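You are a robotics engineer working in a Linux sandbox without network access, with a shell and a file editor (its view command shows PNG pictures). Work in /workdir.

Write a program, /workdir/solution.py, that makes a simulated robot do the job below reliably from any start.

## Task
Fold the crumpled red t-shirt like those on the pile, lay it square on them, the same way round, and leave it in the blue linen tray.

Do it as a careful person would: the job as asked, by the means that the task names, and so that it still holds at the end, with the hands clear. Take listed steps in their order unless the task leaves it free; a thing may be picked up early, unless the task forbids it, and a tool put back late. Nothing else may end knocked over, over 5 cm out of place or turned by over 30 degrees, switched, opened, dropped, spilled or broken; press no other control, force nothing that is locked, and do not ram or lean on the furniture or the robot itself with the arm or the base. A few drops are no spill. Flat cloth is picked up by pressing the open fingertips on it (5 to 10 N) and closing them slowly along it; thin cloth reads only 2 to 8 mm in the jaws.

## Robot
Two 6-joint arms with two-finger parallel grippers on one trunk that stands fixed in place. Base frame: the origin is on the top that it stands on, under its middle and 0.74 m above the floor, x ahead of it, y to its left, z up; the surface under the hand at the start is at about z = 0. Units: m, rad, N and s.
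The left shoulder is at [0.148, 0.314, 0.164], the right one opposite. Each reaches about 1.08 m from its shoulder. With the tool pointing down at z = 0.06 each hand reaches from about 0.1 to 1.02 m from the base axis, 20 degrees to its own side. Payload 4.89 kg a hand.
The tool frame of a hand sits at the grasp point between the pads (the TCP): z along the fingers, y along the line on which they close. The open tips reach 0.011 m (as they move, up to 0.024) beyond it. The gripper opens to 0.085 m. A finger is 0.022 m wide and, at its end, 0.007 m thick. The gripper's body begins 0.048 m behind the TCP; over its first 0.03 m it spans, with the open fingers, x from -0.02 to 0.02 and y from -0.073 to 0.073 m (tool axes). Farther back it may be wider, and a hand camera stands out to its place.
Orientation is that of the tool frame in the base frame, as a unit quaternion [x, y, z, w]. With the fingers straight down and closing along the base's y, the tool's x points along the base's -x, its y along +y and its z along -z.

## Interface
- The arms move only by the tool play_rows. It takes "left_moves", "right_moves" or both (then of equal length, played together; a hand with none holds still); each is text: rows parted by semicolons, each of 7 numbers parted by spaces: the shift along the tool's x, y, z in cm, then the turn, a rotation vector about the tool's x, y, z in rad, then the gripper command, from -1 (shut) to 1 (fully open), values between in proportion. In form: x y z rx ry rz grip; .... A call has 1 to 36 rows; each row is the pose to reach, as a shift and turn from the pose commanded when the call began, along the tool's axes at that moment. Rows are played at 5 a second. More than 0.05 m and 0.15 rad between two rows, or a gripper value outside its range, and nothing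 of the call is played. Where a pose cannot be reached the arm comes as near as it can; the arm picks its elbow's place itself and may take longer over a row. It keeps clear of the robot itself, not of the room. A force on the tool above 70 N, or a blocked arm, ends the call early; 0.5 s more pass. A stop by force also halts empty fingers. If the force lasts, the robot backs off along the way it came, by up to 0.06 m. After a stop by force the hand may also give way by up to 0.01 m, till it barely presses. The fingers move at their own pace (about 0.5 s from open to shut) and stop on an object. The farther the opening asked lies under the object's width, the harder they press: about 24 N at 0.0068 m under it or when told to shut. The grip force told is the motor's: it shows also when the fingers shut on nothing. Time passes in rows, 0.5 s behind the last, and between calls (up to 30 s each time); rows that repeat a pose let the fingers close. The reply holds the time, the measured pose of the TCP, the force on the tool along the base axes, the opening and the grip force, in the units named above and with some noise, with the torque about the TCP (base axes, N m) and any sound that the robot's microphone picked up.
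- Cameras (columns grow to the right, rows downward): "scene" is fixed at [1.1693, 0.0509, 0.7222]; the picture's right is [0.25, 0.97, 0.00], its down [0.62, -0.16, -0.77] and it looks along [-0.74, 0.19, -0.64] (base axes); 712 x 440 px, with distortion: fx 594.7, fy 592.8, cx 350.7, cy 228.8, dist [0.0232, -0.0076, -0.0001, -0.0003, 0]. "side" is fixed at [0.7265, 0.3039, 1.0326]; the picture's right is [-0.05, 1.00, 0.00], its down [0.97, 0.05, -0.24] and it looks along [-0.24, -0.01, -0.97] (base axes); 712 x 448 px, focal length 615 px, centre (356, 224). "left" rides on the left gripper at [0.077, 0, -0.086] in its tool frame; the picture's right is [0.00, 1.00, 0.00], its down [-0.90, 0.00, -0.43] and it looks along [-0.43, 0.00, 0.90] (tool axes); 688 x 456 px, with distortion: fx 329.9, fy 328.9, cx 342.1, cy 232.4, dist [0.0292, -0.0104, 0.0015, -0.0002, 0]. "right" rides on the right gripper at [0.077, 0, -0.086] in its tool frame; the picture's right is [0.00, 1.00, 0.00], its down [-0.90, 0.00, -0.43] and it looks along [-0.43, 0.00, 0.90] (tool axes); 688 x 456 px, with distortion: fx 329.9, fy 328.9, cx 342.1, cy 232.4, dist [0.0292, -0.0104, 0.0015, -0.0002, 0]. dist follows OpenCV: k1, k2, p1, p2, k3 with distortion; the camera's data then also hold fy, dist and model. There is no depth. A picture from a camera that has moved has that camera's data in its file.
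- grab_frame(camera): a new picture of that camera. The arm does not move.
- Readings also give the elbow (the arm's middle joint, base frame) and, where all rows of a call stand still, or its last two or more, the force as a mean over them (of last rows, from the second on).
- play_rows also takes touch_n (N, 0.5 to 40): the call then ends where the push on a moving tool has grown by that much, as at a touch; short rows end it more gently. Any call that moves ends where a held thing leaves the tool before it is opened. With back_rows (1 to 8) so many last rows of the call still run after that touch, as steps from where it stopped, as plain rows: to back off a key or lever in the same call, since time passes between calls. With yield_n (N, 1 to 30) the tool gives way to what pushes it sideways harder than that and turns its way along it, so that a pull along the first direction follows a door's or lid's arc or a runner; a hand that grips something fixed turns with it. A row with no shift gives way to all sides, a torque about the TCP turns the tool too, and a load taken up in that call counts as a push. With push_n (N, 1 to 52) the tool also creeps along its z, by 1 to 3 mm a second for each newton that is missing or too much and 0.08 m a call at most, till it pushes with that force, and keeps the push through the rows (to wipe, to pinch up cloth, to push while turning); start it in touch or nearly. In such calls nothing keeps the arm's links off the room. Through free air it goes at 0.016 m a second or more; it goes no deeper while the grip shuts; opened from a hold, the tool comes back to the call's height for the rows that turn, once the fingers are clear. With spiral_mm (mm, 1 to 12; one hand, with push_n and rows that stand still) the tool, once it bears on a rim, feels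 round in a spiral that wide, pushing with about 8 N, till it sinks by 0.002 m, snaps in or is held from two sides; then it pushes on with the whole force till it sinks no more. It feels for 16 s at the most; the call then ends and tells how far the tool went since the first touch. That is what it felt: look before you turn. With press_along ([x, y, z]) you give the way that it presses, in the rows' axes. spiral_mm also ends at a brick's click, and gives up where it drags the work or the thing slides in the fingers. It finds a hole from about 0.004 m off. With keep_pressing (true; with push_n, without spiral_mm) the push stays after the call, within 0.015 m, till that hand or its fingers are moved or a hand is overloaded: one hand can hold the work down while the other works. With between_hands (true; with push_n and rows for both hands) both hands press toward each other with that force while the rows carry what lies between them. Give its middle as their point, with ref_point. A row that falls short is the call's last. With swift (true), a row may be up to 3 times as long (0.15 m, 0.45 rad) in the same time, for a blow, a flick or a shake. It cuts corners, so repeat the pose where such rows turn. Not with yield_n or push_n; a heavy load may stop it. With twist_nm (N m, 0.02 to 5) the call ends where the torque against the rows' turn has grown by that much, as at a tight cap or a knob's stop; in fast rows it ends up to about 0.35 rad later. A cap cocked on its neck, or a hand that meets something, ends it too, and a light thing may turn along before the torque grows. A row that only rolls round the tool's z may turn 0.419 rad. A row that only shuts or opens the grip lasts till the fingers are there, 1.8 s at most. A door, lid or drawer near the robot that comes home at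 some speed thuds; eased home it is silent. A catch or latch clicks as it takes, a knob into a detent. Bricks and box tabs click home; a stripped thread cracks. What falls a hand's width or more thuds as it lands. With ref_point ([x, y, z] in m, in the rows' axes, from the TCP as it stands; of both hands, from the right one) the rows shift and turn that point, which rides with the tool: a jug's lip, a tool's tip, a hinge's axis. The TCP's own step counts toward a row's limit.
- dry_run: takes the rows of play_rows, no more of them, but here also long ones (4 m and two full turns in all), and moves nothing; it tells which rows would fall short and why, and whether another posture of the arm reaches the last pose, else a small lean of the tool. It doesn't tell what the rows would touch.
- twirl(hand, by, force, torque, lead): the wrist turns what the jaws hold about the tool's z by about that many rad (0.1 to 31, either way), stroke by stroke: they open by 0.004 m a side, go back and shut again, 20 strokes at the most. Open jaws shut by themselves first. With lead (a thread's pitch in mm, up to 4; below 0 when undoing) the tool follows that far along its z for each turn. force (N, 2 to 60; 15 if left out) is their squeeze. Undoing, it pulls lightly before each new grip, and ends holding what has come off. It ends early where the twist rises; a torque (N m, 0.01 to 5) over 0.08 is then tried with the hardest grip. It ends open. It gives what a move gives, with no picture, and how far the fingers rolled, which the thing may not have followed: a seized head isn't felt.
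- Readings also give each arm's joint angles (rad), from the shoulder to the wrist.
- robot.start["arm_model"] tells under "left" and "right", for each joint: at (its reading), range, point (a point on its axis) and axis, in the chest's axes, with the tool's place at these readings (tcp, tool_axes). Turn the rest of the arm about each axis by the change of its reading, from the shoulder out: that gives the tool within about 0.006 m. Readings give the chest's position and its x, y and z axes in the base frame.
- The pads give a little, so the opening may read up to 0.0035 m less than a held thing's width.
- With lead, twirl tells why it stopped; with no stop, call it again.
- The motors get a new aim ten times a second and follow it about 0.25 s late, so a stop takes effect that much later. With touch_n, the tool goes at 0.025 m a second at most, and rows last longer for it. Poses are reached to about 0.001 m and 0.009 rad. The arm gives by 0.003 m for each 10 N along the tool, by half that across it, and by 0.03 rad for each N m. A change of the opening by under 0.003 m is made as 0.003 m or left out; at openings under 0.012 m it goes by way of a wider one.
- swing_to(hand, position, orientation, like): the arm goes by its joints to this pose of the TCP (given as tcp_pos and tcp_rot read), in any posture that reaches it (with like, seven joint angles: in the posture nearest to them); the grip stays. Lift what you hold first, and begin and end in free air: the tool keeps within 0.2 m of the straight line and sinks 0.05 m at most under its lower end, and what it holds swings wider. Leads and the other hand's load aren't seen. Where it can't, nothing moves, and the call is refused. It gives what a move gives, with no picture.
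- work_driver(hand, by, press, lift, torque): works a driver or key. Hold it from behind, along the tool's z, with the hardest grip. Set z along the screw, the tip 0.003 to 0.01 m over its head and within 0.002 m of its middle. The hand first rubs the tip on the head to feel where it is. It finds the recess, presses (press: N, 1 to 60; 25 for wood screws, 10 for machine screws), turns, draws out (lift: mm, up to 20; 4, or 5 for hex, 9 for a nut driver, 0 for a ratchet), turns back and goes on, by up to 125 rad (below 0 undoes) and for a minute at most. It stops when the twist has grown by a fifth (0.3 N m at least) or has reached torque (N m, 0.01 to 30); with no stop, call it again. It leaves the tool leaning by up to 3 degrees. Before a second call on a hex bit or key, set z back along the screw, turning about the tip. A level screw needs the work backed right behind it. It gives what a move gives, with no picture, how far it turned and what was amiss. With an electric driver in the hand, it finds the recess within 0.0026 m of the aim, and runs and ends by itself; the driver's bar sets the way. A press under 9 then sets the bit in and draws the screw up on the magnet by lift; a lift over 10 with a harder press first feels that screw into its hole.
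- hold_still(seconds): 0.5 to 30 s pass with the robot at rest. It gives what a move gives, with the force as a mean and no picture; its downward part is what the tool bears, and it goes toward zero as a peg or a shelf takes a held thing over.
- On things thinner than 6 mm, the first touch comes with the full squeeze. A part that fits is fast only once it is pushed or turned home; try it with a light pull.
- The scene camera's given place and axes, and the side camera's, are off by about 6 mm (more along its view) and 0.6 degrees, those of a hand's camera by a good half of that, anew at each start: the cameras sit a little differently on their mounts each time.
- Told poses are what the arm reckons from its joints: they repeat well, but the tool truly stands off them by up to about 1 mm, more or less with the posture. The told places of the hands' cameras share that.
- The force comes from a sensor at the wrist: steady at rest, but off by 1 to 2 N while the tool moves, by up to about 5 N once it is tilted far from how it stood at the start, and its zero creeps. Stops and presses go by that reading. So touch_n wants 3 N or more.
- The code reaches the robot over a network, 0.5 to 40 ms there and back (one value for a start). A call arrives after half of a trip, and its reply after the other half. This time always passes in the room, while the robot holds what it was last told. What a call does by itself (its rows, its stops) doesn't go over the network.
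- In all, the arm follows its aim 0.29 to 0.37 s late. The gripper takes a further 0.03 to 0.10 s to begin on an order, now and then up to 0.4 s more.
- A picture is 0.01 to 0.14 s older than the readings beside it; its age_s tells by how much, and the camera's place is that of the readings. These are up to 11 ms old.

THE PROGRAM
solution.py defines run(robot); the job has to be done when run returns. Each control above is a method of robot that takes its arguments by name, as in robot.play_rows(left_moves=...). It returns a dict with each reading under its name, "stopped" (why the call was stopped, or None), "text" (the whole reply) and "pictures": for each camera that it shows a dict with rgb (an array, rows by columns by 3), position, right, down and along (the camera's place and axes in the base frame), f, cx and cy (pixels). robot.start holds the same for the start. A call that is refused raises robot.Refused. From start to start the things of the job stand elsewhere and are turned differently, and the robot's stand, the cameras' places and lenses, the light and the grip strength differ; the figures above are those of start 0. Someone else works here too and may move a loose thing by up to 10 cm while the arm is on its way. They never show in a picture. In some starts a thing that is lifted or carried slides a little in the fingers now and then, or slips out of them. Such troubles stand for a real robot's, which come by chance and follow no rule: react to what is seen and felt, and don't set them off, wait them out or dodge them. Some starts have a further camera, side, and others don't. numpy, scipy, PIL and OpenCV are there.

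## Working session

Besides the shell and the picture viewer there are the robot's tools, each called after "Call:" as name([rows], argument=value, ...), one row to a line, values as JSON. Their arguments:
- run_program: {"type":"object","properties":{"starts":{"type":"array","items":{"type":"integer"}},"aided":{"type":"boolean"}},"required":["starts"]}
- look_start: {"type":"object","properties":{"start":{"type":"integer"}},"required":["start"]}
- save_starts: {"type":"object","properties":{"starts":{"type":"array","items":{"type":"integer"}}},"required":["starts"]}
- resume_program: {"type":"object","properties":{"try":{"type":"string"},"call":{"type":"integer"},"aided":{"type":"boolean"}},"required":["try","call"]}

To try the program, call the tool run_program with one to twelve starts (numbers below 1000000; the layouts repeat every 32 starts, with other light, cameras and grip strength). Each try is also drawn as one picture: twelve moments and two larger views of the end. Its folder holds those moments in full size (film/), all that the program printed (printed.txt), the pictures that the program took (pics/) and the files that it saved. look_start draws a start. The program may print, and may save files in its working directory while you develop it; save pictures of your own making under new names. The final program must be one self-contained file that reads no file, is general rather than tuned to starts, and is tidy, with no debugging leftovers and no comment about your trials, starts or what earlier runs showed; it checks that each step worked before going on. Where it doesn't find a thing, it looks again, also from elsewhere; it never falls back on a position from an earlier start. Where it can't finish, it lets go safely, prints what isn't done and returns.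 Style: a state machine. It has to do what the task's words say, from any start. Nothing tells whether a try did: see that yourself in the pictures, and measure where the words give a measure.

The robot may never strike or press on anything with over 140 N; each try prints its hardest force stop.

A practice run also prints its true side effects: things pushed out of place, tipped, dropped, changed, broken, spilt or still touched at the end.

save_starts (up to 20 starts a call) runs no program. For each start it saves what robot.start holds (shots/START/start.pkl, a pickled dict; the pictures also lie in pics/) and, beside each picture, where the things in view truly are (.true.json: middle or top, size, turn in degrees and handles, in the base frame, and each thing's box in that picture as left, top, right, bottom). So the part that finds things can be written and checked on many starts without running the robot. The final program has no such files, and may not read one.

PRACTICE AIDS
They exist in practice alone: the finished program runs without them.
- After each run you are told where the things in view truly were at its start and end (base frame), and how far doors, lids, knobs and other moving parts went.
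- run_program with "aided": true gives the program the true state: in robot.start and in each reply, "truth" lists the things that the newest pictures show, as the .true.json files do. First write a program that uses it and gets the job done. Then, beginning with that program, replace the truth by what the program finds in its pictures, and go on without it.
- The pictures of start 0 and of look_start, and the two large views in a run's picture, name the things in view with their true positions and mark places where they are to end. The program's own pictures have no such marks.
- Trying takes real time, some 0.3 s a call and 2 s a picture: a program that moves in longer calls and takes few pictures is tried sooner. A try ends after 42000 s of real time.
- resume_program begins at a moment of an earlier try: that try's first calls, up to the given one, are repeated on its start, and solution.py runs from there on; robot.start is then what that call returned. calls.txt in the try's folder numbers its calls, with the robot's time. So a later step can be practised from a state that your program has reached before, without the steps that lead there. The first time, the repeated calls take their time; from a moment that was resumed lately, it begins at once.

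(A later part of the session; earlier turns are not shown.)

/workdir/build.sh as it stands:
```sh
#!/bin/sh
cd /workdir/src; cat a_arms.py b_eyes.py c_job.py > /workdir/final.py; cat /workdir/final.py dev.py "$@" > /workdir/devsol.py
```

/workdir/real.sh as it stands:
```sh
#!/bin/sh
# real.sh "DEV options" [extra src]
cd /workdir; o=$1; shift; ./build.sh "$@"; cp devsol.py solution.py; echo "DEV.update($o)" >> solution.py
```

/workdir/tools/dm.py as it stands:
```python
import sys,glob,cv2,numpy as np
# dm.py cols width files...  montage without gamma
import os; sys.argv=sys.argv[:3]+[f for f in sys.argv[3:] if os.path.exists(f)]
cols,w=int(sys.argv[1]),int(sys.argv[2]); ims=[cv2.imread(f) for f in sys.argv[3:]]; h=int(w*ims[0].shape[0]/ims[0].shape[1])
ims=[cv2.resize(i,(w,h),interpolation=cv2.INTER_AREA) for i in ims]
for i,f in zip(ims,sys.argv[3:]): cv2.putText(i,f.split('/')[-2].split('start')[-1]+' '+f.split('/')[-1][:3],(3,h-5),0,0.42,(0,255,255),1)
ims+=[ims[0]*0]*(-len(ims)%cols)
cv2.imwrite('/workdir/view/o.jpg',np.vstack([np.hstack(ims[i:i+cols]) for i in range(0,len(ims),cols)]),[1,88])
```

```bash
cd /workdir; sed -n 305,385p src/b_eyes.py; cat sim/many.sh; ./build.sh; time sim/many.sh "states=14 max_miss=2 every=9 'flat=(0.5,-0.06,-100,-1)'" 3 12; grep -h "STATE\|TROUBLE\|flaws" sim/out/3/log.txt sim/out/12/log.txt
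```

```text
        self.face_up = area(self.print) > 0.0004
        self.pale = GRID[morph(self.mask, cv2.MORPH_ERODE, 0.04) & ~plan.red & (plan.light > 0.45)]
        self.centre = GRID[self.mask].mean(0)
        self.clear = self.known & ~self.mask
        self.hidden = area(morph(self.mask, cv2.MORPH_DILATE, 0.01) & self.bare & ~plan.seen)
        rim = self.mask & ~morph(self.mask, cv2.MORPH_ERODE, CELL) & (distance_to(self.clear) < 0.006)
        self.rim = GRID[rim].astype(float)
        self.evidence = 1.0 * self.mask - self.clear

    def match(self, outlines, angles):
        """The frame in which one of some outlines covers the cloth best, and their intersection over union."""
        found = []
        for outline in outlines:
            points = inner_points(outline, 0.01)
            middle = points.mean(0)
            frame = fit(points - middle, self.evidence, [Frame(self.centre, angle) for angle in angles]).moved(-middle)
            size = cv2.contourArea(outline.astype(np.float32))
            both, bare = (sample(mask, frame.world(points)).mean() * size for mask in (self.mask, self.clear))
            found.append((frame, both / (area(self.mask & self.known) + bare)))
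        return max(found, key=lambda pair: pair[1])

    def align(self, guesses, anchors, points):
        """The frame near some guesses that puts anchors on the cloth's rim, and how far off that rim points are."""
        distance = np.abs(distance_to(self.mask) - distance_to(~self.mask))
        evidence, middle = np.where(self.known, np.exp(-distance / 0.015), 0.4 * (distance < 0.04)), anchors.mean(0)
        frame = fit(anchors - middle, evidence, [guess.moved(middle) for guess in guesses], CELL).moved(-middle)
        places = frame.world(points)
        return frame, np.where(sample(self.known, places) > 0.5, sample(distance, places), np.nan)

    def doubled(self, ends):
        """Fits a shirt that is doubled along a line near the ends that it was held by.

        Returns the intersection over union, that line's frame on the flat shirt and on the table, and
        how much of each layer is gathered in pleats along it.
        """
        line = Frame(ends.mean(0), bearing(ends[1] - ends[0]))
        line = Frame(line.origin, line.angle + PI * (line.local(self.centre)[1] < 0))
        points = GRID[::5, ::5][(self.mask | self.clear & (distance_to(self.mask) < 0.2))[::5, ::5]]
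        mask = sample(self.mask, points) > 0.5

        def frames(held, change):
            return (Frame(held.world([0, change[0]]), held.angle + change[1]),
                    Frame(line.world(change[2:4]), line.angle + change[4]), abs(change[5]))

        def misfit(change, held):
            held, fold, pleats = frames(held, change)
            local = fold.local(points)
            depth = np.maximum(*(sample(INSIDE, held.world((local + [0, pleats]) * [1, flip]), -1) for flip in (1, -1)))
            cover = np.clip(0.5 + np.minimum(depth, local[:, 1]) / 0.03, 0, 1)
            return (3 * np.sum((change * [1, 0.3, 1, 0.5, 0.3, 0.7]) ** 2)
                    - cover[mask].sum() / (mask.sum() + cover[~mask].sum()))

        start, span = np.array([0, 0, 0, -0.02, 0, 0.05]), min(length(ends[1] - ends[0]), 0.75)
        holds = [Frame((p + q) / 2, bearing(q - p)) for p, q in itertools.permutations(HOLDS, 2)
                 if p[1] > 0 and abs(length(q - p) - span) < 0.035]
        search = dict(initial_simplex=start + np.diag([0.03, 0.08, 0.03, 0.03, 0.08, 0.04, 0])[:, :6], maxfev=170)
        fits = [(minimize(misfit, start, (held,), "Nelder-Mead", options=search), held)
                for held in sorted(holds, key=lambda held: misfit(start, held))[:8]]
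        if not fits:
            return 0, None, None, 0
        best, held = min(fits, key=lambda pair: pair[0].fun)
        return (-best.fun, *frames(held, best.x))

    def as_laid(self, ends, least):
        """Places for the fingers on the corners that lie open, if the shirt is like enough to a doubled one."""
        likeness, held, fold, pleats = self.doubled(ends)
        if likeness < least:
            return {}
        mirror = int(np.sign(held.local(PRINT)[1]))
        grasps = {}
        for (kind, side), (place, way) in CORNERS.items():
            x, y = held.local(place)
            point = fold.world([x, max(abs(y) - pleats, 0)])
            if abs(y) > pleats + 0.05 and sample(INSIDE, held.world([x, -y]), -1) < -0.02:
                grasps[kind, side * mirror] = self.grasp_near(point, fold.angle + np.sign(y) * (way - held.angle), 0.09)
            elif length(ends - point).min() < 0.1:
                grasps[kind, side * mirror] = self.grasp_end(ends, length(ends - point).argmin())
        return grasps

    def grasp_end(self, ends, k):
        """A place for the fingers on one of the two ends that the shirt was laid down by, even over the pile."""
#!/bin/sh
# many.sh "opts" starts...
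cd /workdir/sim; o=$1; shift; export OMP_NUM_THREADS=1 OPENBLAS_NUM_THREADS=1
printf '%s\n' "$@" | xargs -P2 -I{} sh -c "python3 go.py {} $o > /tmp/o{} 2>&1"; for s in "$@"; do cut -c1-700 /tmp/o$s; done
3 35s t=95 (np.False_, 'tray 0.007 edges(near far right left) [-0.3  5.2  1.4 -0.3] fill 0.82 neck [-0.165  0.019  0.018] up True top 0.091') []
   calibrate survey make_room assess spread draw_flat assess fold_side fold_hem measure fetch_tray drape check finish
12 53s t=99 (np.False_, 'tray 0.007 edges(near far right left) [-1.8  0.4  2.8 -0.7] fill 0.88 neck [-0.159 -0.003  0.038] up True top 0.088') []
   calibrate survey make_room assess spread draw_flat assess fold_side fold_hem measure fetch_tray drape check finish
    0s t=  0.0 #0 STATE calibrate
    1s t=  4.6 #6 STATE survey
    5s t=  7.0 #11 STATE make_room
    5s t=  7.0 #11 STATE assess
    6s t=  8.7 #14 STATE spread
   10s t= 18.0 #17 STATE draw_flat
   11s t= 24.9 #20 STATE assess
   12s t= 27.4 #23 STATE fold_side
   14s t= 35.8 #27 STATE fold_hem
   18s t= 46.9 #34 STATE measure
   20s t= 49.0 #37 STATE fetch_tray
   25s t= 62.2 #46 STATE drape
   32s t= 79.5 #53 STATE check
   33s t= 81.6 #55   flaws {'it sticks out': 1.94, 'it is rumpled': 0.0, 'it is off the middle': 0.14, 'it is too far along': 1.11}
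   33s t= 81.6 #55 STATE finish
    0s t=  0.0 #0 STATE calibrate
    1s t=  4.6 #6 STATE survey
    5s t=  7.0 #11 STATE make_room
    5s t=  7.0 #11 STATE assess
    6s t=  8.7 #14 STATE spread
   10s t= 18.0 #17 STATE draw_flat
   11s t= 24.9 #20 STATE assess
   13s t= 28.3 #26 STATE fold_side
   15s t= 37.9 #30 STATE fold_hem
   19s t= 50.7 #40 STATE measure
   22s t= 54.1 #46 STATE fetch_tray
   39s t= 66.7 #55 STATE drape
   50s t= 84.3 #62 STATE check
   52s t= 86.4 #64   flaws {'it sticks out': 1.34, 'it is rumpled': 0.0, 'it is off the middle': 0.29, 'it is too far along': 0.65}
   52s t= 86.4 #64 STATE finish
real	0m54.563s
user	1m27.857s
sys	0m1.463s
```

```bash
cd /workdir; grep -n "flat2\|flat" sim/go.py | head -20; sed -n 1,60p sim/go.py | cut -c1-260
```

```text
6:def flat(x,y,a,f):
8:if opt.get('flat'): flat(*opt['flat'])
9:if opt.get('flat2'):
12:        if opt.get('flat2'): flat(*opt.pop('flat2')); w.free=w.t; w.hold_still(1)
import sys,shutil,os,time; from world import *
st=int(sys.argv[1]); opt=eval('dict('+','.join(sys.argv[2:])+')'); d=f'/workdir/sim/out/{st}'; shutil.rmtree(d,ignore_errors=True); os.makedirs(d)
g={}; src=os.environ.get('SRC','/workdir/devsol.py'); exec(compile(open(src).read(),src,'exec'),g); g['FOUR_LAYERS']=0; g['ROUNDS']=opt.get('rounds',1); g['_Log'].dir=d; g['DEV'].update(opt)
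w=World(st,out=1,slip=opt.get('slip',0))
w.say=g['_say']
def flat(x,y,a,f):
    q=np.c_[UV[:,1]-0.34,UV[:,0]*f]@axes(math.radians(a))[:2,:2]; X[:,:2]=q+[x,y]; X[:,2]=0.003; V[:]=0
if opt.get('flat'): flat(*opt['flat'])
if opt.get('flat2'):
    a0=g['Job'].assess
    def assess(j):
        if opt.get('flat2'): flat(*opt.pop('flat2')); w.free=w.t; w.hold_still(1)
        return a0(j)
    g['Job'].assess=assess
w.every=opt.get('every',5); t=time.time(); g['run'](w)
w.frames.append(w.top(w.pile,800)); w.save(d+'/film.jpg',6)
print(st,f'{time.time()-t:.0f}s t={w.t:.0f}',w.verdict(),w.notes[:5]); print('  ',' '.join(l.split('STATE')[1].strip() if 'STATE' in l else '['+l.split('TROUBLE')[1].strip()+']' for l in open(d+'/log.txt') if 'STATE' in l or 'TROUBLE' in l))
```

```bash
cd /workdir; time sim/many.sh "states=30 max_miss=3 every=6" 28 23; grep -h "STATE\|TROUBLE\|flaws\|PIN\|doubled\|match\|collar" sim/out/28/log.txt | cut -c1-170
```

```text
28 119s t=212 (np.False_, 'tray 0.351 edges(near far right left) [-52.3  34.8  20.5 -31.8] fill 0.57 neck [ 0.408 -0.209  0.319] up False top 0.639') []
   calibrate survey make_room assess spread pull_out trail take_far_end trail take_far_end trail take_far_end lay_open assess spread pull_out trail take_far_end trail take_far_end trail take_far_end lay_open assess spread pull_out trail take_far_end trail take_far_end
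23 73s t=185 (np.False_, 'tray 0.358 edges(near far right left) [-20.1  34.6  51.1  -9.5] fill 0.43 neck [ 0.493 -0.399  0.002] up False top 0.071') []
   calibrate survey make_room assess spread pull_out trail take_far_end lay_open assess spread pull_out trail take_far_end lay_open assess spread pull_out trail take_far_end lay_open assess spread draw_flat fold_hem spread pull_out trail take_far_end lay_open
    0s t=  0.0 #0 STATE calibrate
    5s t=  4.6 #6 STATE survey
   10s t=  7.0 #11 STATE make_room
   15s t= 21.2 #20 STATE assess
   16s t= 22.9 #23 STATE spread
   16s t= 22.9 #23 STATE pull_out
   17s t= 26.3 #27     PIN left [[603, 208], [516, -354], [484, -361], [464, -347], [477, -338], [498, -346]]
   20s t= 29.9 #29 STATE trail
   23s t= 35.8 #30 STATE take_far_end
   25s t= 40.4 #33     PIN right [[0, 0], [0, 23], [0, 70], [0, 93], [0, 117], [22, 1], [22, 23], [20, 45], [18, 91], [38, 34]]
   28s t= 47.5 #36 STATE trail
   31s t= 53.2 #37 STATE take_far_end
   33s t= 57.4 #40     PIN left [[632, -30], [641, -52], [642, -97], [619, -111], [616, -93], [616, -65], [620, -46]]
   35s t= 64.9 #43 STATE trail
   38s t= 70.4 #44 STATE take_far_end
   40s t= 75.0 #47     PIN right [[0, 233], [0, -116], [0, -93], [0, -70], [0, 163], [0, 186], [0, 210], [20, 184], [20, 206]]
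   42s t= 83.3 #50 STATE lay_open
   46s t= 90.0 #53 STATE assess
   49s t= 93.4 #57   doubled iou 0.811 pleats 0.050
   49s t= 93.4 #57 STATE spread
   49s t= 93.4 #57 STATE pull_out
   52s t= 99.3 #62     PIN right [[626, 142], [634, 119], [590, -229], [618, 93], [617, 115]]
   54s t=102.9 #64 STATE trail
   57s t=108.9 #65 STATE take_far_end
   59s t=112.9 #68     PIN left [[0, 233], [23, 233], [0, -140], [0, -116], [0, -93], [0, -47], [0, 163], [0, 210], [18, -116], [20, -93], [20, -73], [19, -48], [19, -24]
   63s t=120.4 #71 STATE trail
   66s t=125.9 #72 STATE take_far_end
   68s t=130.7 #75     PIN right [[603, 208], [611, 186], [619, 164], [642, 97], [650, 75], [632, 30], [632, 10], [626, -142], [619, -164], [603, -208], [598, -152], [617
   72s t=137.8 #78 STATE trail
   75s t=143.5 #79 STATE take_far_end
   77s t=147.7 #82     PIN left [[0, -70], [0, 0], [0, 47], [0, 70], [0, 117], [0, 140], [19, -24], [22, 1], [22, 23], [20, 45], [18, 91], [20, 114], [20, 136], [38, 34]]
   82s t=156.7 #85 STATE lay_open
   87s t=164.0 #88 STATE assess
   89s t=165.9 #90   doubled iou 0.816 pleats 0.081
   89s t=165.9 #90 STATE spread
   89s t=165.9 #90 STATE pull_out
   94s t=172.4 #95     PIN left [[484, 361], [516, 354], [497, 345]]
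   96s t=176.0 #97 STATE trail
  101s t=182.7 #98 STATE take_far_end
  105s t=187.5 #101     PIN right [[203, -236], [158, -236], [157, -220], [177, -205], [180, -182], [179, -162], [202, -221], [198, -196], [199, -170]]
  110s t=194.4 #104 STATE trail
  113s t=200.2 #105 STATE take_far_end
  116s t=204.4 #108     PIN left [[484, 361], [516, 354], [497, 345]]
real	2m0.792s
user	3m10.715s
sys	0m1.669s
```

```bash
cd /workdir; rm -rf src_v11; cp -r src src_v11; ./real.sh "max_miss=8,states=80,film=1,raw=1,once=230"; tail -1 solution.py
```

```text
DEV.update(max_miss=8,states=80,film=1,raw=1,once=230)
```

Call:
run_program(starts=[68,73,87,92,93])

```text
start 68: the program ran to its end; ended at 236 s after 141 calls; force stops 0; side effects: pile tray was pushed out of place; picture: runs/019_start68/film.png
truly, at the start (base frame, m): blue linen tray inside top [0.529, 0.297, 0.004], turned 49.0 degrees; red staff t-shirt middle [0.259, -0.034, 0.039], its own corners (two of the hem, then the upper outer ends) [[0.274, -0.166, 0.002], [0.262, -0.084, 0.002], [0.326, -0.017, 0.001], [0.184, -0.159, 0.001]], the middle of its top edge [0.216, 0.079, 0.002], 14% lying open; folded staff t-shirt middle [0.528, 0.293, 0.033], turned 50.0 degrees; folded staff t-shirt middle [0.522, 0.297, 0.013], turned 48.0 degrees; blue linen tray middle [0.529, 0.297, 0.005], turned 49.0 degrees; burger press plunger middle [0.714, 0.587, 0.302], slid to -0.0 (shut 0.0, open 0.085)
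truly, at the end (base frame, m): blue linen tray inside top [0.287, 0.557, 0.004], turned 49.0 degrees; red staff t-shirt middle [0.25, -0.064, 0.015], its own corners (two of the hem, then the upper outer ends) [[0.508, 0.232, 0.016], [0.464, -0.094, 0.002], [0.12, -0.223, 0.015], [0.281, -0.189, 0.009]], the middle of its top edge [0.176, -0.231, 0.002], 33% lying open
truly, parts that move: burger press plunger slides from 0 (shut) to 85 (open) mm: -0 at the start, -0 to -0 on the way, -0 at the end; salad spinner lid turns from 0 (shut) to 105 (open) degrees: -0 at the start, -0 to -0 on the way, -0 at the end; salad spinner basket turns from 0 (shut) to 360 (open) degrees: -0 at the start, -0 to -0 on the way, -0 at the end

start 73: the program ran to its end; ended at 258 s after 164 calls; force stops 0; side effects: pile tray was pushed out of place; staff tee is still touched; picture: runs/019_start73/film.png
truly, at the start (base frame, m): blue linen tray inside top [0.569, 0.344, 0.004], turned 46.0 degrees; red staff t-shirt middle [0.268, 0.051, 0.039], its own corners (two of the hem, then the upper outer ends) [[0.323, -0.07, 0.002], [0.286, 0.004, 0.002], [0.326, 0.088, 0.001], [0.235, -0.09, 0.001]], the middle of its top edge [0.192, 0.145, 0.002], 14% lying open; burger press plunger middle [0.714, 0.657, 0.302], slid to -0.0 (shut 0.0, open 0.085); salad spinner lid middle [0.538, 0.884, 0.255], turned to -0.0 degrees (shut 0.0, open 105.0); salad spinner crank middle [0.572, 0.926, 0.306], turned to -0.0 degrees (shut 0.0, open 360.0); salad spinner basket middle [0.534, 0.887, 0.169], turned to -0.0 degrees (shut 0.0, open 360.0); salad spinner middle [0.528, 0.893, 0.187], turned 45.0 degrees; folded staff t-shirt middle [0.567, 0.341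, 0.033], turned 47.0 degrees; folded staff t-shirt middle [0.565, 0.348, 0.013], turned 45.0 degrees; blue linen tray middle [0.569, 0.344, 0.005], turned 46.0 degrees; side plate middle [0.856, 0.792, 0.134], turned 45.0 degrees
truly, at the end (base frame, m): blue linen tray inside top [0.32, 0.592, 0.004], turned 46.0 degrees; red staff t-shirt middle [0.26, 0.231, 0.013], its own corners (two of the hem, then the upper outer ends) [[0.247, 0.568, 0.044], [0.325, 0.313, 0.002], [0.033, -0.101, 0.015], [0.571, 0.319, 0.001]], the middle of its top edge [0.385, 0.002, 0.002], 58% lying open; folded staff t-shirt middle [0.319, 0.587, 0.033], turned 46.0 degrees; folded staff t-shirt middle [0.317, 0.594, 0.013], turned 45.0 degrees; blue linen tray middle [0.32, 0.592, 0.005], turned 46.0 degrees; salad spinner middle [0.528, 0.893, 0.187], turned 45.0 degrees; salad spinner basket middle [0.534, 0.887, 0.169], turned to -0.0 degrees (shut 0.0, open 360.0); salad spinner lid middle [0.538, 0.884, 0.255], turned to -0.0 degrees (shut 0.0, open 105.0)
truly, parts that move: burger press plunger slides from 0 (shut) to 85 (open) mm: -0 at the start, -0 to -0 on the way, -0 at the end; salad spinner lid turns from 0 (shut) to 105 (open) degrees: -0 at the start, -0 to -0 on the way, -0 at the end; salad spinner crank turns from 0 (shut) to 360 (open) degrees: -0 at the start, -0 to -0 on the way, -0 at the end; salad spinner basket turns from 0 (shut) to 360 (open) degrees: -0 at the start, -0 to -0 on the way, -0 at the end

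start 87: the program ran to its end; ended at 385 s after 232 calls; force stops 0; side effects: pile tray was pushed out of place; picture: runs/019_start87/film.png
truly, at the start (base frame, m): blue linen tray inside top [0.534, 0.303, 0.004], turned 45.0 degrees; red staff t-shirt middle [0.235, -0.057, 0.039], its own corners (two of the hem, then the upper outer ends) [[0.317, -0.162, 0.002], [0.264, -0.098, 0.002], [0.283, -0.007, 0.001], [0.237, -0.202, 0.001]], the middle of its top edge [0.139, 0.016, 0.002], 14% lying open; burger press plunger middle [0.714, 0.587, 0.302], slid to -0.0 (shut 0.0, open 0.085); salad spinner lid middle [0.538, 0.813, 0.255], turned to -0.0 degrees (shut 0.0, open 105.0); salad spinner basket middle [0.534, 0.817, 0.169], turned to -0.0 degrees (shut 0.0, open 360.0); salad spinner middle [0.528, 0.823, 0.187], turned 45.0 degrees; folded staff t-shirt middle [0.532, 0.299, 0.033], turned 46.0 degrees; folded staff t-shirt middle [0.529, 0.307, 0.013], turned 45.0 degrees; blue linen tray middle [0.534, 0.303, 0.005], turned 45.0 degrees
truly, at the end (base frame, m): blue linen tray inside top [0.294, 0.564, 0.004], turned 46.0 degrees; red staff t-shirt middle [0.197, -0.12, 0.045], its own corners (two of the hem, then the upper outer ends) [[0.203, -0.174, 0.001], [0.192, -0.21, 0.002], [0.279, -0.133, 0.011], [0.241, -0.138, 0.111]], the middle of its top edge [0.279, -0.151, 0.042], 14% lying open
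truly, parts that move: burger press plunger slides from 0 (shut) to 85 (open) mm: -0 at the start, -0 to -0 on the way, -0 at the end; salad spinner lid turns from 0 (shut) to 105 (open) degrees: -0 at the start, -0 to -0 on the way, -0 at the end; salad spinner basket turns from 0 (shut) to 360 (open) degrees: -0 at the start, -0 to -0 on the way, -0 at the end

start 92: the program ran to its end; ended at 239 s after 142 calls; force stops 0; side effects: pile tray was pushed out of place; staff tee is still touched; picture: runs/019_start92/film.png
truly, at the start (base frame, m): blue linen tray inside top [0.563, 0.338, 0.004], turned 48.0 degrees; red staff t-shirt middle [0.266, -0.008, 0.039], its own corners (two of the hem, then the upper outer ends) [[0.279, -0.14, 0.002], [0.268, -0.058, 0.002], [0.333, 0.009, 0.001], [0.19, -0.132, 0.001]], the middle of its top edge [0.223, 0.105, 0.002], 14% lying open; folded staff t-shirt middle [0.562, 0.334, 0.033], turned 49.0 degrees; folded staff t-shirt middle [0.557, 0.339, 0.013], turned 47.0 degrees; blue linen tray middle [0.563, 0.338, 0.005], turned 48.0 degrees; burger press plunger middle [0.714, 0.657, 0.302], slid to -0.0 (shut 0.0, open 0.085)
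truly, at the end (base frame, m): blue linen tray inside top [0.307, 0.582, 0.004], turned 48.0 degrees; red staff t-shirt middle [0.487, -0.143, 0.275], its own corners (two of the hem, then the upper outer ends) [[0.492, -0.142, -0.148], [0.361, -0.123, 0.045], [0.434, -0.204, 0.557], [0.449, -0.203, 0.146]], the middle of its top edge [0.475, -0.192, 0.532], 7% lying open
truly, parts that move: burger press plunger slides from 0 (shut) to 85 (open) mm: -0 at the start, -0 to -0 on the way, -0 at the end; salad spinner basket turns from 0 (shut) to 360 (open) degrees: -0 at the start, -0 to -0 on the way, -0 at the end; salad spinner lid turns from 0 (shut) to 105 (open) degrees: -0 at the start, -0 to -0 on the way, -0 at the end

start 93: the program ran to its end; ended at 235 s after 150 calls; force stops 0; side effects: pile tray was pushed out of place; staff tee is still touched; picture: runs/019_start93/film.png
truly, at the start (base frame, m): blue linen tray inside top [0.53, 0.294, 0.004], turned 41.0 degrees; red staff t-shirt middle [0.27, -0.107, 0.039], its own corners (two of the hem, then the upper outer ends) [[0.324, -0.228, 0.002], [0.288, -0.154, 0.002], [0.329, -0.07, 0.001], [0.236, -0.248, 0.001]], the middle of its top edge [0.195, -0.012, 0.002], 14% lying open; burger press plunger middle [0.714, 0.587, 0.302], slid to -0.0 (shut 0.0, open 0.085); folded staff t-shirt middle [0.528, 0.291, 0.033], turned 42.0 degrees; folded staff t-shirt middle [0.53, 0.302, 0.013], turned 40.0 degrees; blue linen tray middle [0.53, 0.294, 0.005], turned 41.0 degrees; mince ball middle [0.851, 0.689, 0.153], turned 45.0 degrees
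truly, at the end (base frame, m): blue linen tray inside top [0.294, 0.567, 0.004], turned 42.0 degrees; red staff t-shirt middle [0.307, 0.202, 0.016], its own corners (two of the hem, then the upper outer ends) [[0.361, 0.059, 0.009], [0.01, -0.111, 0.006], [0.533, -0.021, 0.001], [0.307, 0.505, 0.084]], the middle of its top edge [0.518, 0.351, 0.002], 58% lying open; folded staff t-shirt middle [0.293, 0.562, 0.033], turned 42.0 degrees; folded staff t-shirt middle [0.293, 0.573, 0.013], turned 41.0 degrees; blue linen tray middle [0.294, 0.567, 0.005], turned 42.0 degrees; salad spinner middle [0.528, 0.823, 0.187], turned 45.0 degrees; salad spinner basket middle [0.534, 0.817, 0.169], turned to -0.0 degrees (shut 0.0, open 360.0); salad spinner lid middle [0.538, 0.813, 0.255], turned to -0.0 degrees (shut 0.0, open 105.0)
truly, parts that move: burger press plunger slides from 0 (shut) to 85 (open) mm: -0 at the start, -0 to -0 on the way, -0 at the end; salad spinner lid turns from 0 (shut) to 105 (open) degrees: -0 at the start, -0 to -0 on the way, -0 at the end; salad spinner basket turns from 0 (shut) to 360 (open) degrees: -0 at the start, -0 to -0 on the way, -0 at the end; salad spinner crank turns from 0 (shut) to 360 (open) degrees: -0 at the start, -0 to -0 on the way, -0 at the end
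```

```bash
cd /workdir; for s in 68 73 87 92 93; do echo "== $s"; grep -h "STATE\|TROUBLE\|flaws\|doubled\|match\|collar\|as_laid" runs/019_start$s/log.txt | grep -v "STATE \(calibrate\|survey\|make_room\)" | cut -c8-230; done
```

```text
== 68
t= 27.0 #20 STATE assess
t= 30.0 #23 STATE spread
t= 30.0 #23 STATE pull_out
t= 46.4 #31 STATE trail
t= 52.8 #33 STATE take_far_end
t= 74.3 #44 STATE lay_open
t= 81.9 #50 STATE assess
t= 87.8 #59   doubled iou 0.656 pleats 0.152
t= 87.8 #59   as_laid {}
t= 87.8 #59 STATE spread
t= 87.8 #59 STATE pull_out
t=107.2 #68 STATE trail
t=114.8 #70 STATE take_far_end
t=137.1 #79 TROUBLE take_far_end: the cloth slipped out of the left hand
t=137.1 #79 STATE recover
t=139.0 #81 STATE trail
t=146.3 #83 STATE take_far_end
t=165.7 #94 TROUBLE take_far_end: the cloth slipped out of the left hand
t=165.7 #94 STATE recover
t=167.8 #96 STATE trail
t=174.8 #98 STATE take_far_end
t=190.9 #109 STATE lay_open
t=198.4 #115 STATE assess
t=203.4 #124   doubled iou 0.893 pleats 0.026
t=203.4 #124   as_laid {('hem', 1): [0.318, 0.529], ('sleeve', 1): [0.484, 0.145], ('shoulder', 1): [0.26, -0.119], ('hem', -1): [0.52, 0.172], ('sleeve', -1): [0.229, -0.216], ('shoulder', -1): [0.089, -0.174]}
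t=203.4 #124 STATE spread
t=221.6 #130 STATE draw_flat
t=230.7 #135 STATE fold_hem
t=236.1 #141   match (0.414,0.064,-127.6) iou 0.491
t=236.1 #141 STATE spread
== 73
t= 25.2 #20 STATE assess
t= 28.1 #23 STATE spread
t= 28.1 #23 STATE pull_out
t= 44.7 #31 STATE trail
t= 51.4 #33 STATE take_far_end
t= 73.5 #44 STATE lay_open
t= 80.8 #50 STATE assess
t= 86.8 #59   doubled iou 0.814 pleats 0.105
t= 86.8 #59   as_laid {('hem', 1): [0.252, 0.601], ('sleeve', 1): [0.416, 0.222], ('shoulder', 1): [0.389, 0.135], ('hem', -1): [0.415, 0.226], ('sleeve', -1): [0.207, -0.095], ('shoulder', -1): [0.048, -0.117]}
t= 86.8 #59 STATE spread
t= 86.8 #59 STATE pull_out
t=106.1 #68 STATE trail
t=112.9 #70 STATE take_far_end
t=134.3 #81 STATE lay_open
t=142.8 #87 STATE assess
t=148.4 #96   doubled iou 0.906 pleats 0.013
t=148.4 #96   as_laid {('hem', 1): [0.46, 0.034], ('sleeve', 1): False, ('shoulder', 1): False, ('hem', -1): [0.068, -0.097], ('sleeve', -1): [0.46, 0.034], ('shoulder', -1): [0.458, 0.244]}
t=148.4 #96 STATE spread
t=148.4 #96 STATE pull_out
t=161.9 #102 STATE trail
t=169.6 #104 STATE take_far_end
t=189.8 #115 STATE lay_open
t=197.6 #121 STATE assess
t=203.6 #130   doubled iou 0.910 pleats 0.022
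t=203.6 #130   as_laid {('hem', 1): [0.261, 0.585], ('sleeve', 1): [0.491, 0.159], ('shoulder', 1): [0.407, 0.05], ('hem', -1): [0.49, 0.255], ('sleeve', -1): [0.229, -0.13], ('shoulder', -1): [0.074, -0.116]}
t=203.6 #130 STATE spread
t=203.6 #130 STATE pull_out
t=220.4 #136 STATE trail
t=227.3 #138 STATE take_far_end
t=245.1 #149 STATE lay_open
t=252.5 #155 STATE assess
t=258.3 #164   doubled iou 0.921 pleats 0.036
t=258.3 #164   as_laid {('hem', 1): [0.247, 0.587], ('sleeve', 1): [0.553, 0.333], ('shoulder', 1): [0.511, 0.196], ('sleeve', -1): [0.043, -0.093], ('shoulder', -1): [0.157, -0.068]}
t=258.3 #164 STATE spread
== 87
t= 27.1 #20 STATE assess
t= 29.4 #23 STATE spread
t= 29.4 #23 STATE pull_out
t= 44.7 #31 STATE trail
t= 51.3 #33 STATE take_far_end
t= 68.0 #44 STATE lay_open
t= 75.5 #50 STATE assess
t= 82.0 #59   doubled iou 0.909 pleats 0.023
t= 82.0 #59   as_laid {('hem', 1): [0.329, 0.544], ('sleeve', 1): [0.609, 0.229], ('shoulder', 1): [0.545, 0.101], ('sleeve', -1): [0.033, -0.105], ('shoulder', -1): [0.165, -0.12]}
t= 82.0 #59 STATE spread
t= 96.8 #65 STATE draw_flat
t=105.8 #70 STATE fold_hem
t=110.3 #76   match (0.471,0.207,-123.3) iou 0.788
t=110.3 #76 STATE spread
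t=110.3 #76 STATE pull_out
t=119.9 #81 STATE trail
t=126.8 #83 STATE take_far_end
t=147.3 #94 STATE lay_open
t=154.6 #100 STATE assess
t=161.1 #109   doubled iou 0.909 pleats 0.015
t=161.1 #109   as_laid {('hem', 1): [0.327, 0.544], ('sleeve', 1): [0.538, 0.097], ('shoulder', 1): [0.441, -0.004], ('sleeve', -1): [0.168, -0.148], ('shoulder', -1): [0.04, -0.123]}
t=161.1 #109 STATE spread
t=161.1 #109 STATE pull_out
t=173.8 #115 STATE trail
t=180.4 #117 STATE take_far_end
t=201.6 #128 STATE lay_open
t=208.9 #134 STATE assess
t=213.8 #143   doubled iou 0.931 pleats 0.002
t=213.8 #143   as_laid {('hem', 1): [0.309, 0.548], ('sleeve', 1): [0.589, 0.147], ('shoulder', 1): [0.518, 0.031], ('sleeve', -1): [0.009, -0.151], ('shoulder', -1): [0.098, -0.148]}
t=213.8 #143 STATE spread
t=228.1 #149 STATE draw_flat
t=236.8 #154 STATE fold_hem
t=242.7 #160   match (0.469,0.230,-122.0) iou 0.981
t=242.7 #160   collar 0.018
t=260.6 #166 STATE measure
t=268.1 #175   match (0.450,0.226,-120.7) iou 1.044
t=268.1 #175   collar 0.022
t=268.1 #175 STATE fetch_tray
t=303.9 #191 STATE drape
t=334.5 #202 STATE check
t=337.0 #204   flaws {'it sticks out': 0.7, 'it is rumpled': 1.99, 'it is off the middle': 0.15, 'it is too far along': 1.0}
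t=337.0 #204 TROUBLE check: it is rumpled
t=337.0 #204 STATE take_back
t=346.7 #210 STATE put_down
t=382.2 #229 STATE assess
t=384.7 #232   doubled iou 0.453 pleats 0.188
t=384.7 #232   as_laid {}
t=384.7 #232 STATE spread
== 92
t= 27.4 #20 STATE assess
t= 29.7 #23 STATE spread
t= 29.7 #23 STATE pull_out
t= 45.3 #31 STATE trail
t= 52.0 #33 STATE take_far_end
t= 72.4 #44 STATE lay_open
t= 80.1 #50 STATE assess
t= 85.9 #59   doubled iou 0.883 pleats 0.064
t= 85.9 #59   as_laid {('hem', 1): [0.274, 0.56], ('sleeve', 1): [0.483, 0.228], ('shoulder', 1): [0.409, 0.117], ('sleeve', -1): [0.148, -0.092], ('shoulder', -1): [0.097, -0.098]}
t= 85.9 #59 STATE spread
t= 85.9 #59 STATE pull_out
t=104.7 #65 STATE trail
t=111.5 #67 STATE take_far_end
t=126.0 #78 STATE trail
t=132.5 #80 STATE take_far_end
t=152.5 #95 STATE trail
t=159.9 #97 STATE take_far_end
t=181.1 #108 STATE lay_open
t=188.8 #114 STATE assess
t=194.5 #123   doubled iou 0.912 pleats 0.011
t=194.5 #123   as_laid {('sleeve', 1): [0.312, 0.51], ('shoulder', 1): [0.433, 0.395], ('hem', -1): [0.06, -0.115], ('sleeve', -1): False, ('shoulder', -1): [0.57, 0.022]}
t=194.5 #123 STATE spread
t=194.5 #123 STATE pull_out
t=212.6 #129 STATE trail
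t=219.4 #131 STATE take_far_end
t=238.8 #142 STATE trail
== 93
t= 27.3 #20 STATE assess
t= 29.5 #23 STATE spread
t= 29.5 #23 STATE pull_out
t= 44.8 #31 STATE trail
t= 51.4 #33 STATE take_far_end
t= 77.2 #48 STATE trail
t= 83.7 #50 STATE take_far_end
t=100.0 #61 STATE lay_open
t=107.6 #67 STATE assess
t=113.4 #76   doubled iou 0.820 pleats 0.121
t=113.4 #76   as_laid {('hem', 1): [0.324, 0.538], ('shoulder', 1): [0.414, 0.123], ('hem', -1): [0.441, 0.132], ('sleeve', -1): [0.051, -0.173], ('shoulder', -1): [0.046, -0.178]}
t=113.4 #76 STATE spread
t=113.4 #76 STATE pull_out
t=132.9 #88 STATE trail
t=139.6 #90 STATE take_far_end
t=155.8 #101 STATE lay_open
t=164.3 #107 STATE assess
t=170.8 #116   doubled iou 0.780 pleats 0.000
t=170.8 #116   as_laid {('hem', 1): [0.663, 0.235], ('sleeve', 1): False, ('hem', -1): [0.394, -0.228], ('sleeve', -1): [0.157, -0.178]}
t=170.8 #116 STATE spread
t=170.8 #116 STATE pull_out
t=197.2 #122 STATE trail
t=204.1 #124 STATE take_far_end
t=220.6 #135 STATE lay_open
t=228.1 #141 STATE assess
t=234.6 #150   doubled iou 0.913 pleats 0.002
t=234.6 #150   as_laid {('sleeve', 1): False, ('shoulder', 1): [0.319, 0.532], ('hem', -1): [0.024, -0.098], ('sleeve', -1): [0.506, -0.026], ('shoulder', -1): [0.53, 0.101]}
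t=234.6 #150 STATE spread
```

```bash
cd /workdir; ls runs/019_start87/d*; python3 tools/dm.py 4 420 $(ls runs/019_start87/d*.jpg | tail -n +4 | head -16)
```

```text
runs/019_start87/d01_pile.jpg
runs/019_start87/d02_table.jpg
runs/019_start87/d03_pull_out.jpg
runs/019_start87/d04_take_far_end.jpg
runs/019_start87/d05_spread.jpg
runs/019_start87/d06_pull_out.jpg
runs/019_start87/d07_take_far_end.jpg
runs/019_start87/d08_pull_out.jpg
runs/019_start87/d09_take_far_end.jpg
runs/019_start87/d10_spread.jpg
runs/019_start87/d11_fold_hem.jpg
runs/019_start87/d12_pile.jpg
runs/019_start87/d13_drape.jpg
runs/019_start87/d14_peel.jpg
runs/019_start87/d15_check.jpg
runs/019_start87/d16_end.jpg
```

View /workdir/view/o.jpg

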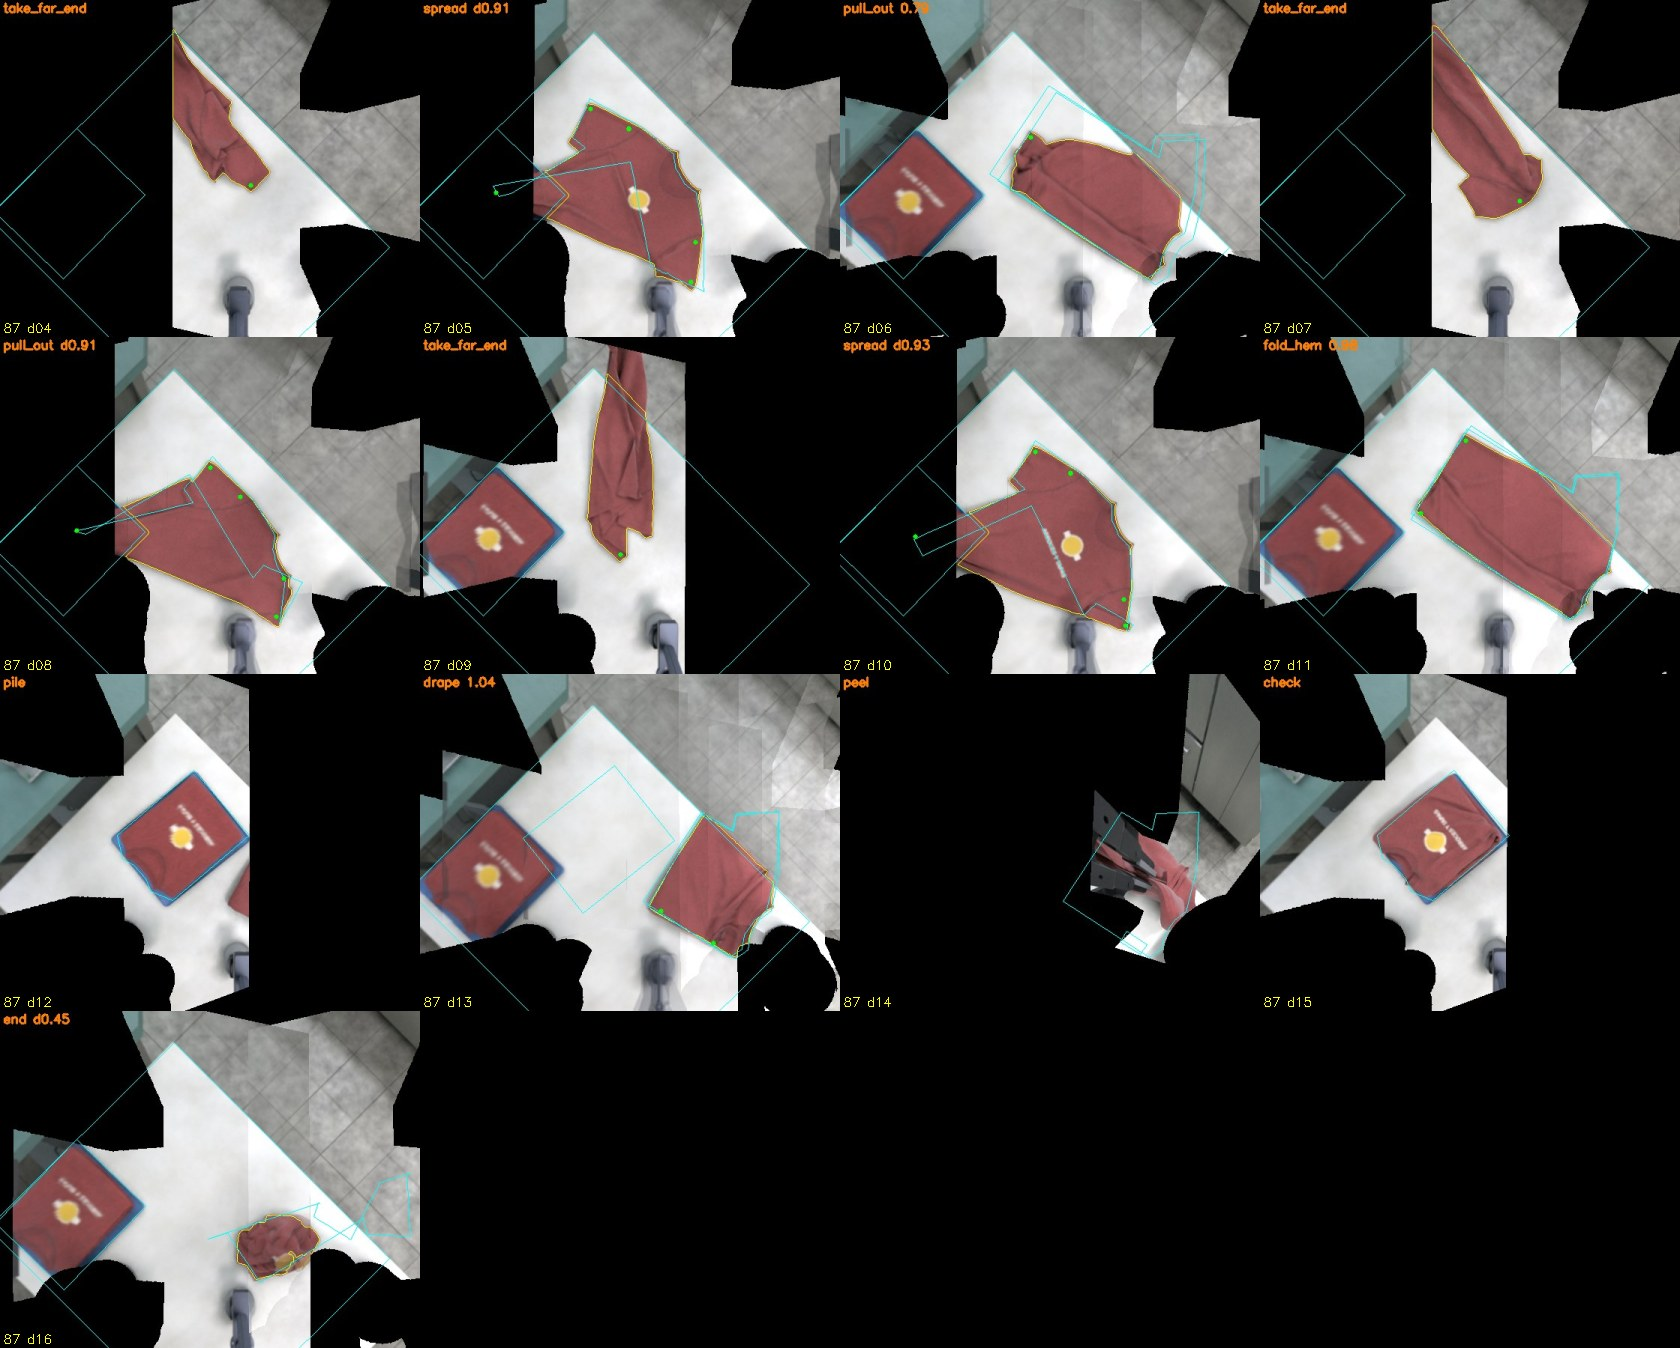

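```bash
cd /workdir; python3 tools/pk.py runs/019_start87; cp view/o.jpg view/p.jpg; python3 tools/dm.py 5 336 $(ls runs/019_start68/d*.jpg | tail -n +3) $(ls runs/019_start73/d*.jpg | tail -n +3)  $(ls runs/019_start92/d*.jpg | tail -n +3) $(ls runs/019_start93/d*.jpg | tail -n +3)
```

```text
(no output)
```

View /workdir/view/p.jpg

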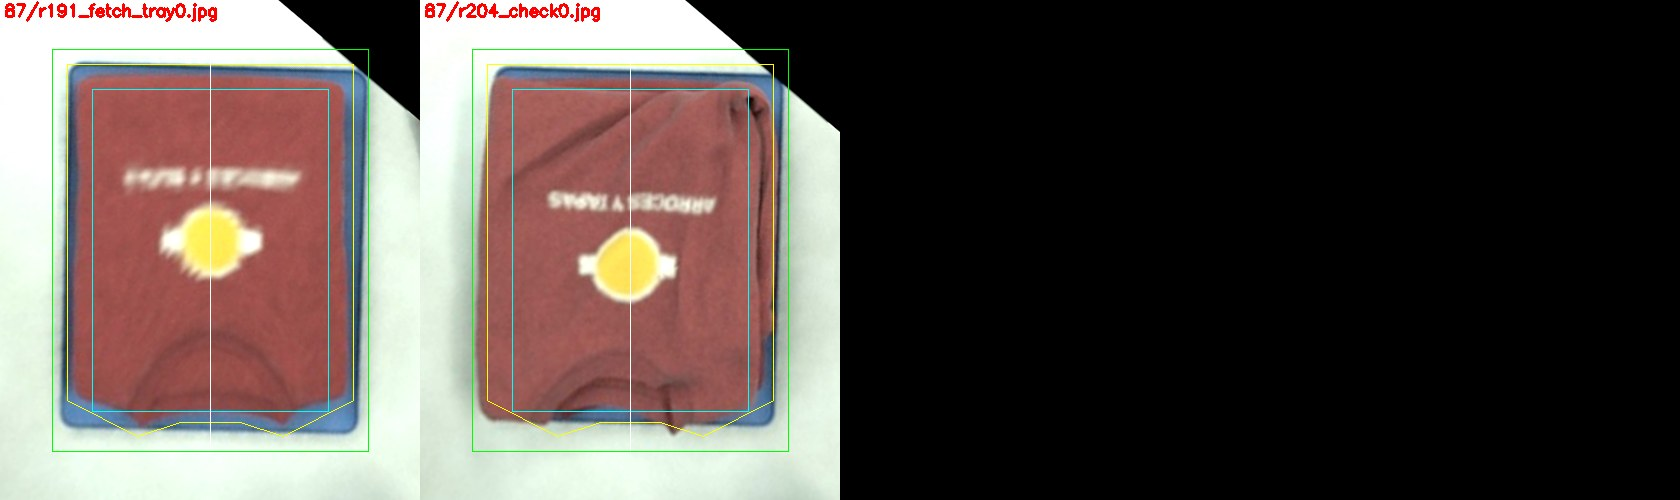

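View /workdir/view/o.jpg

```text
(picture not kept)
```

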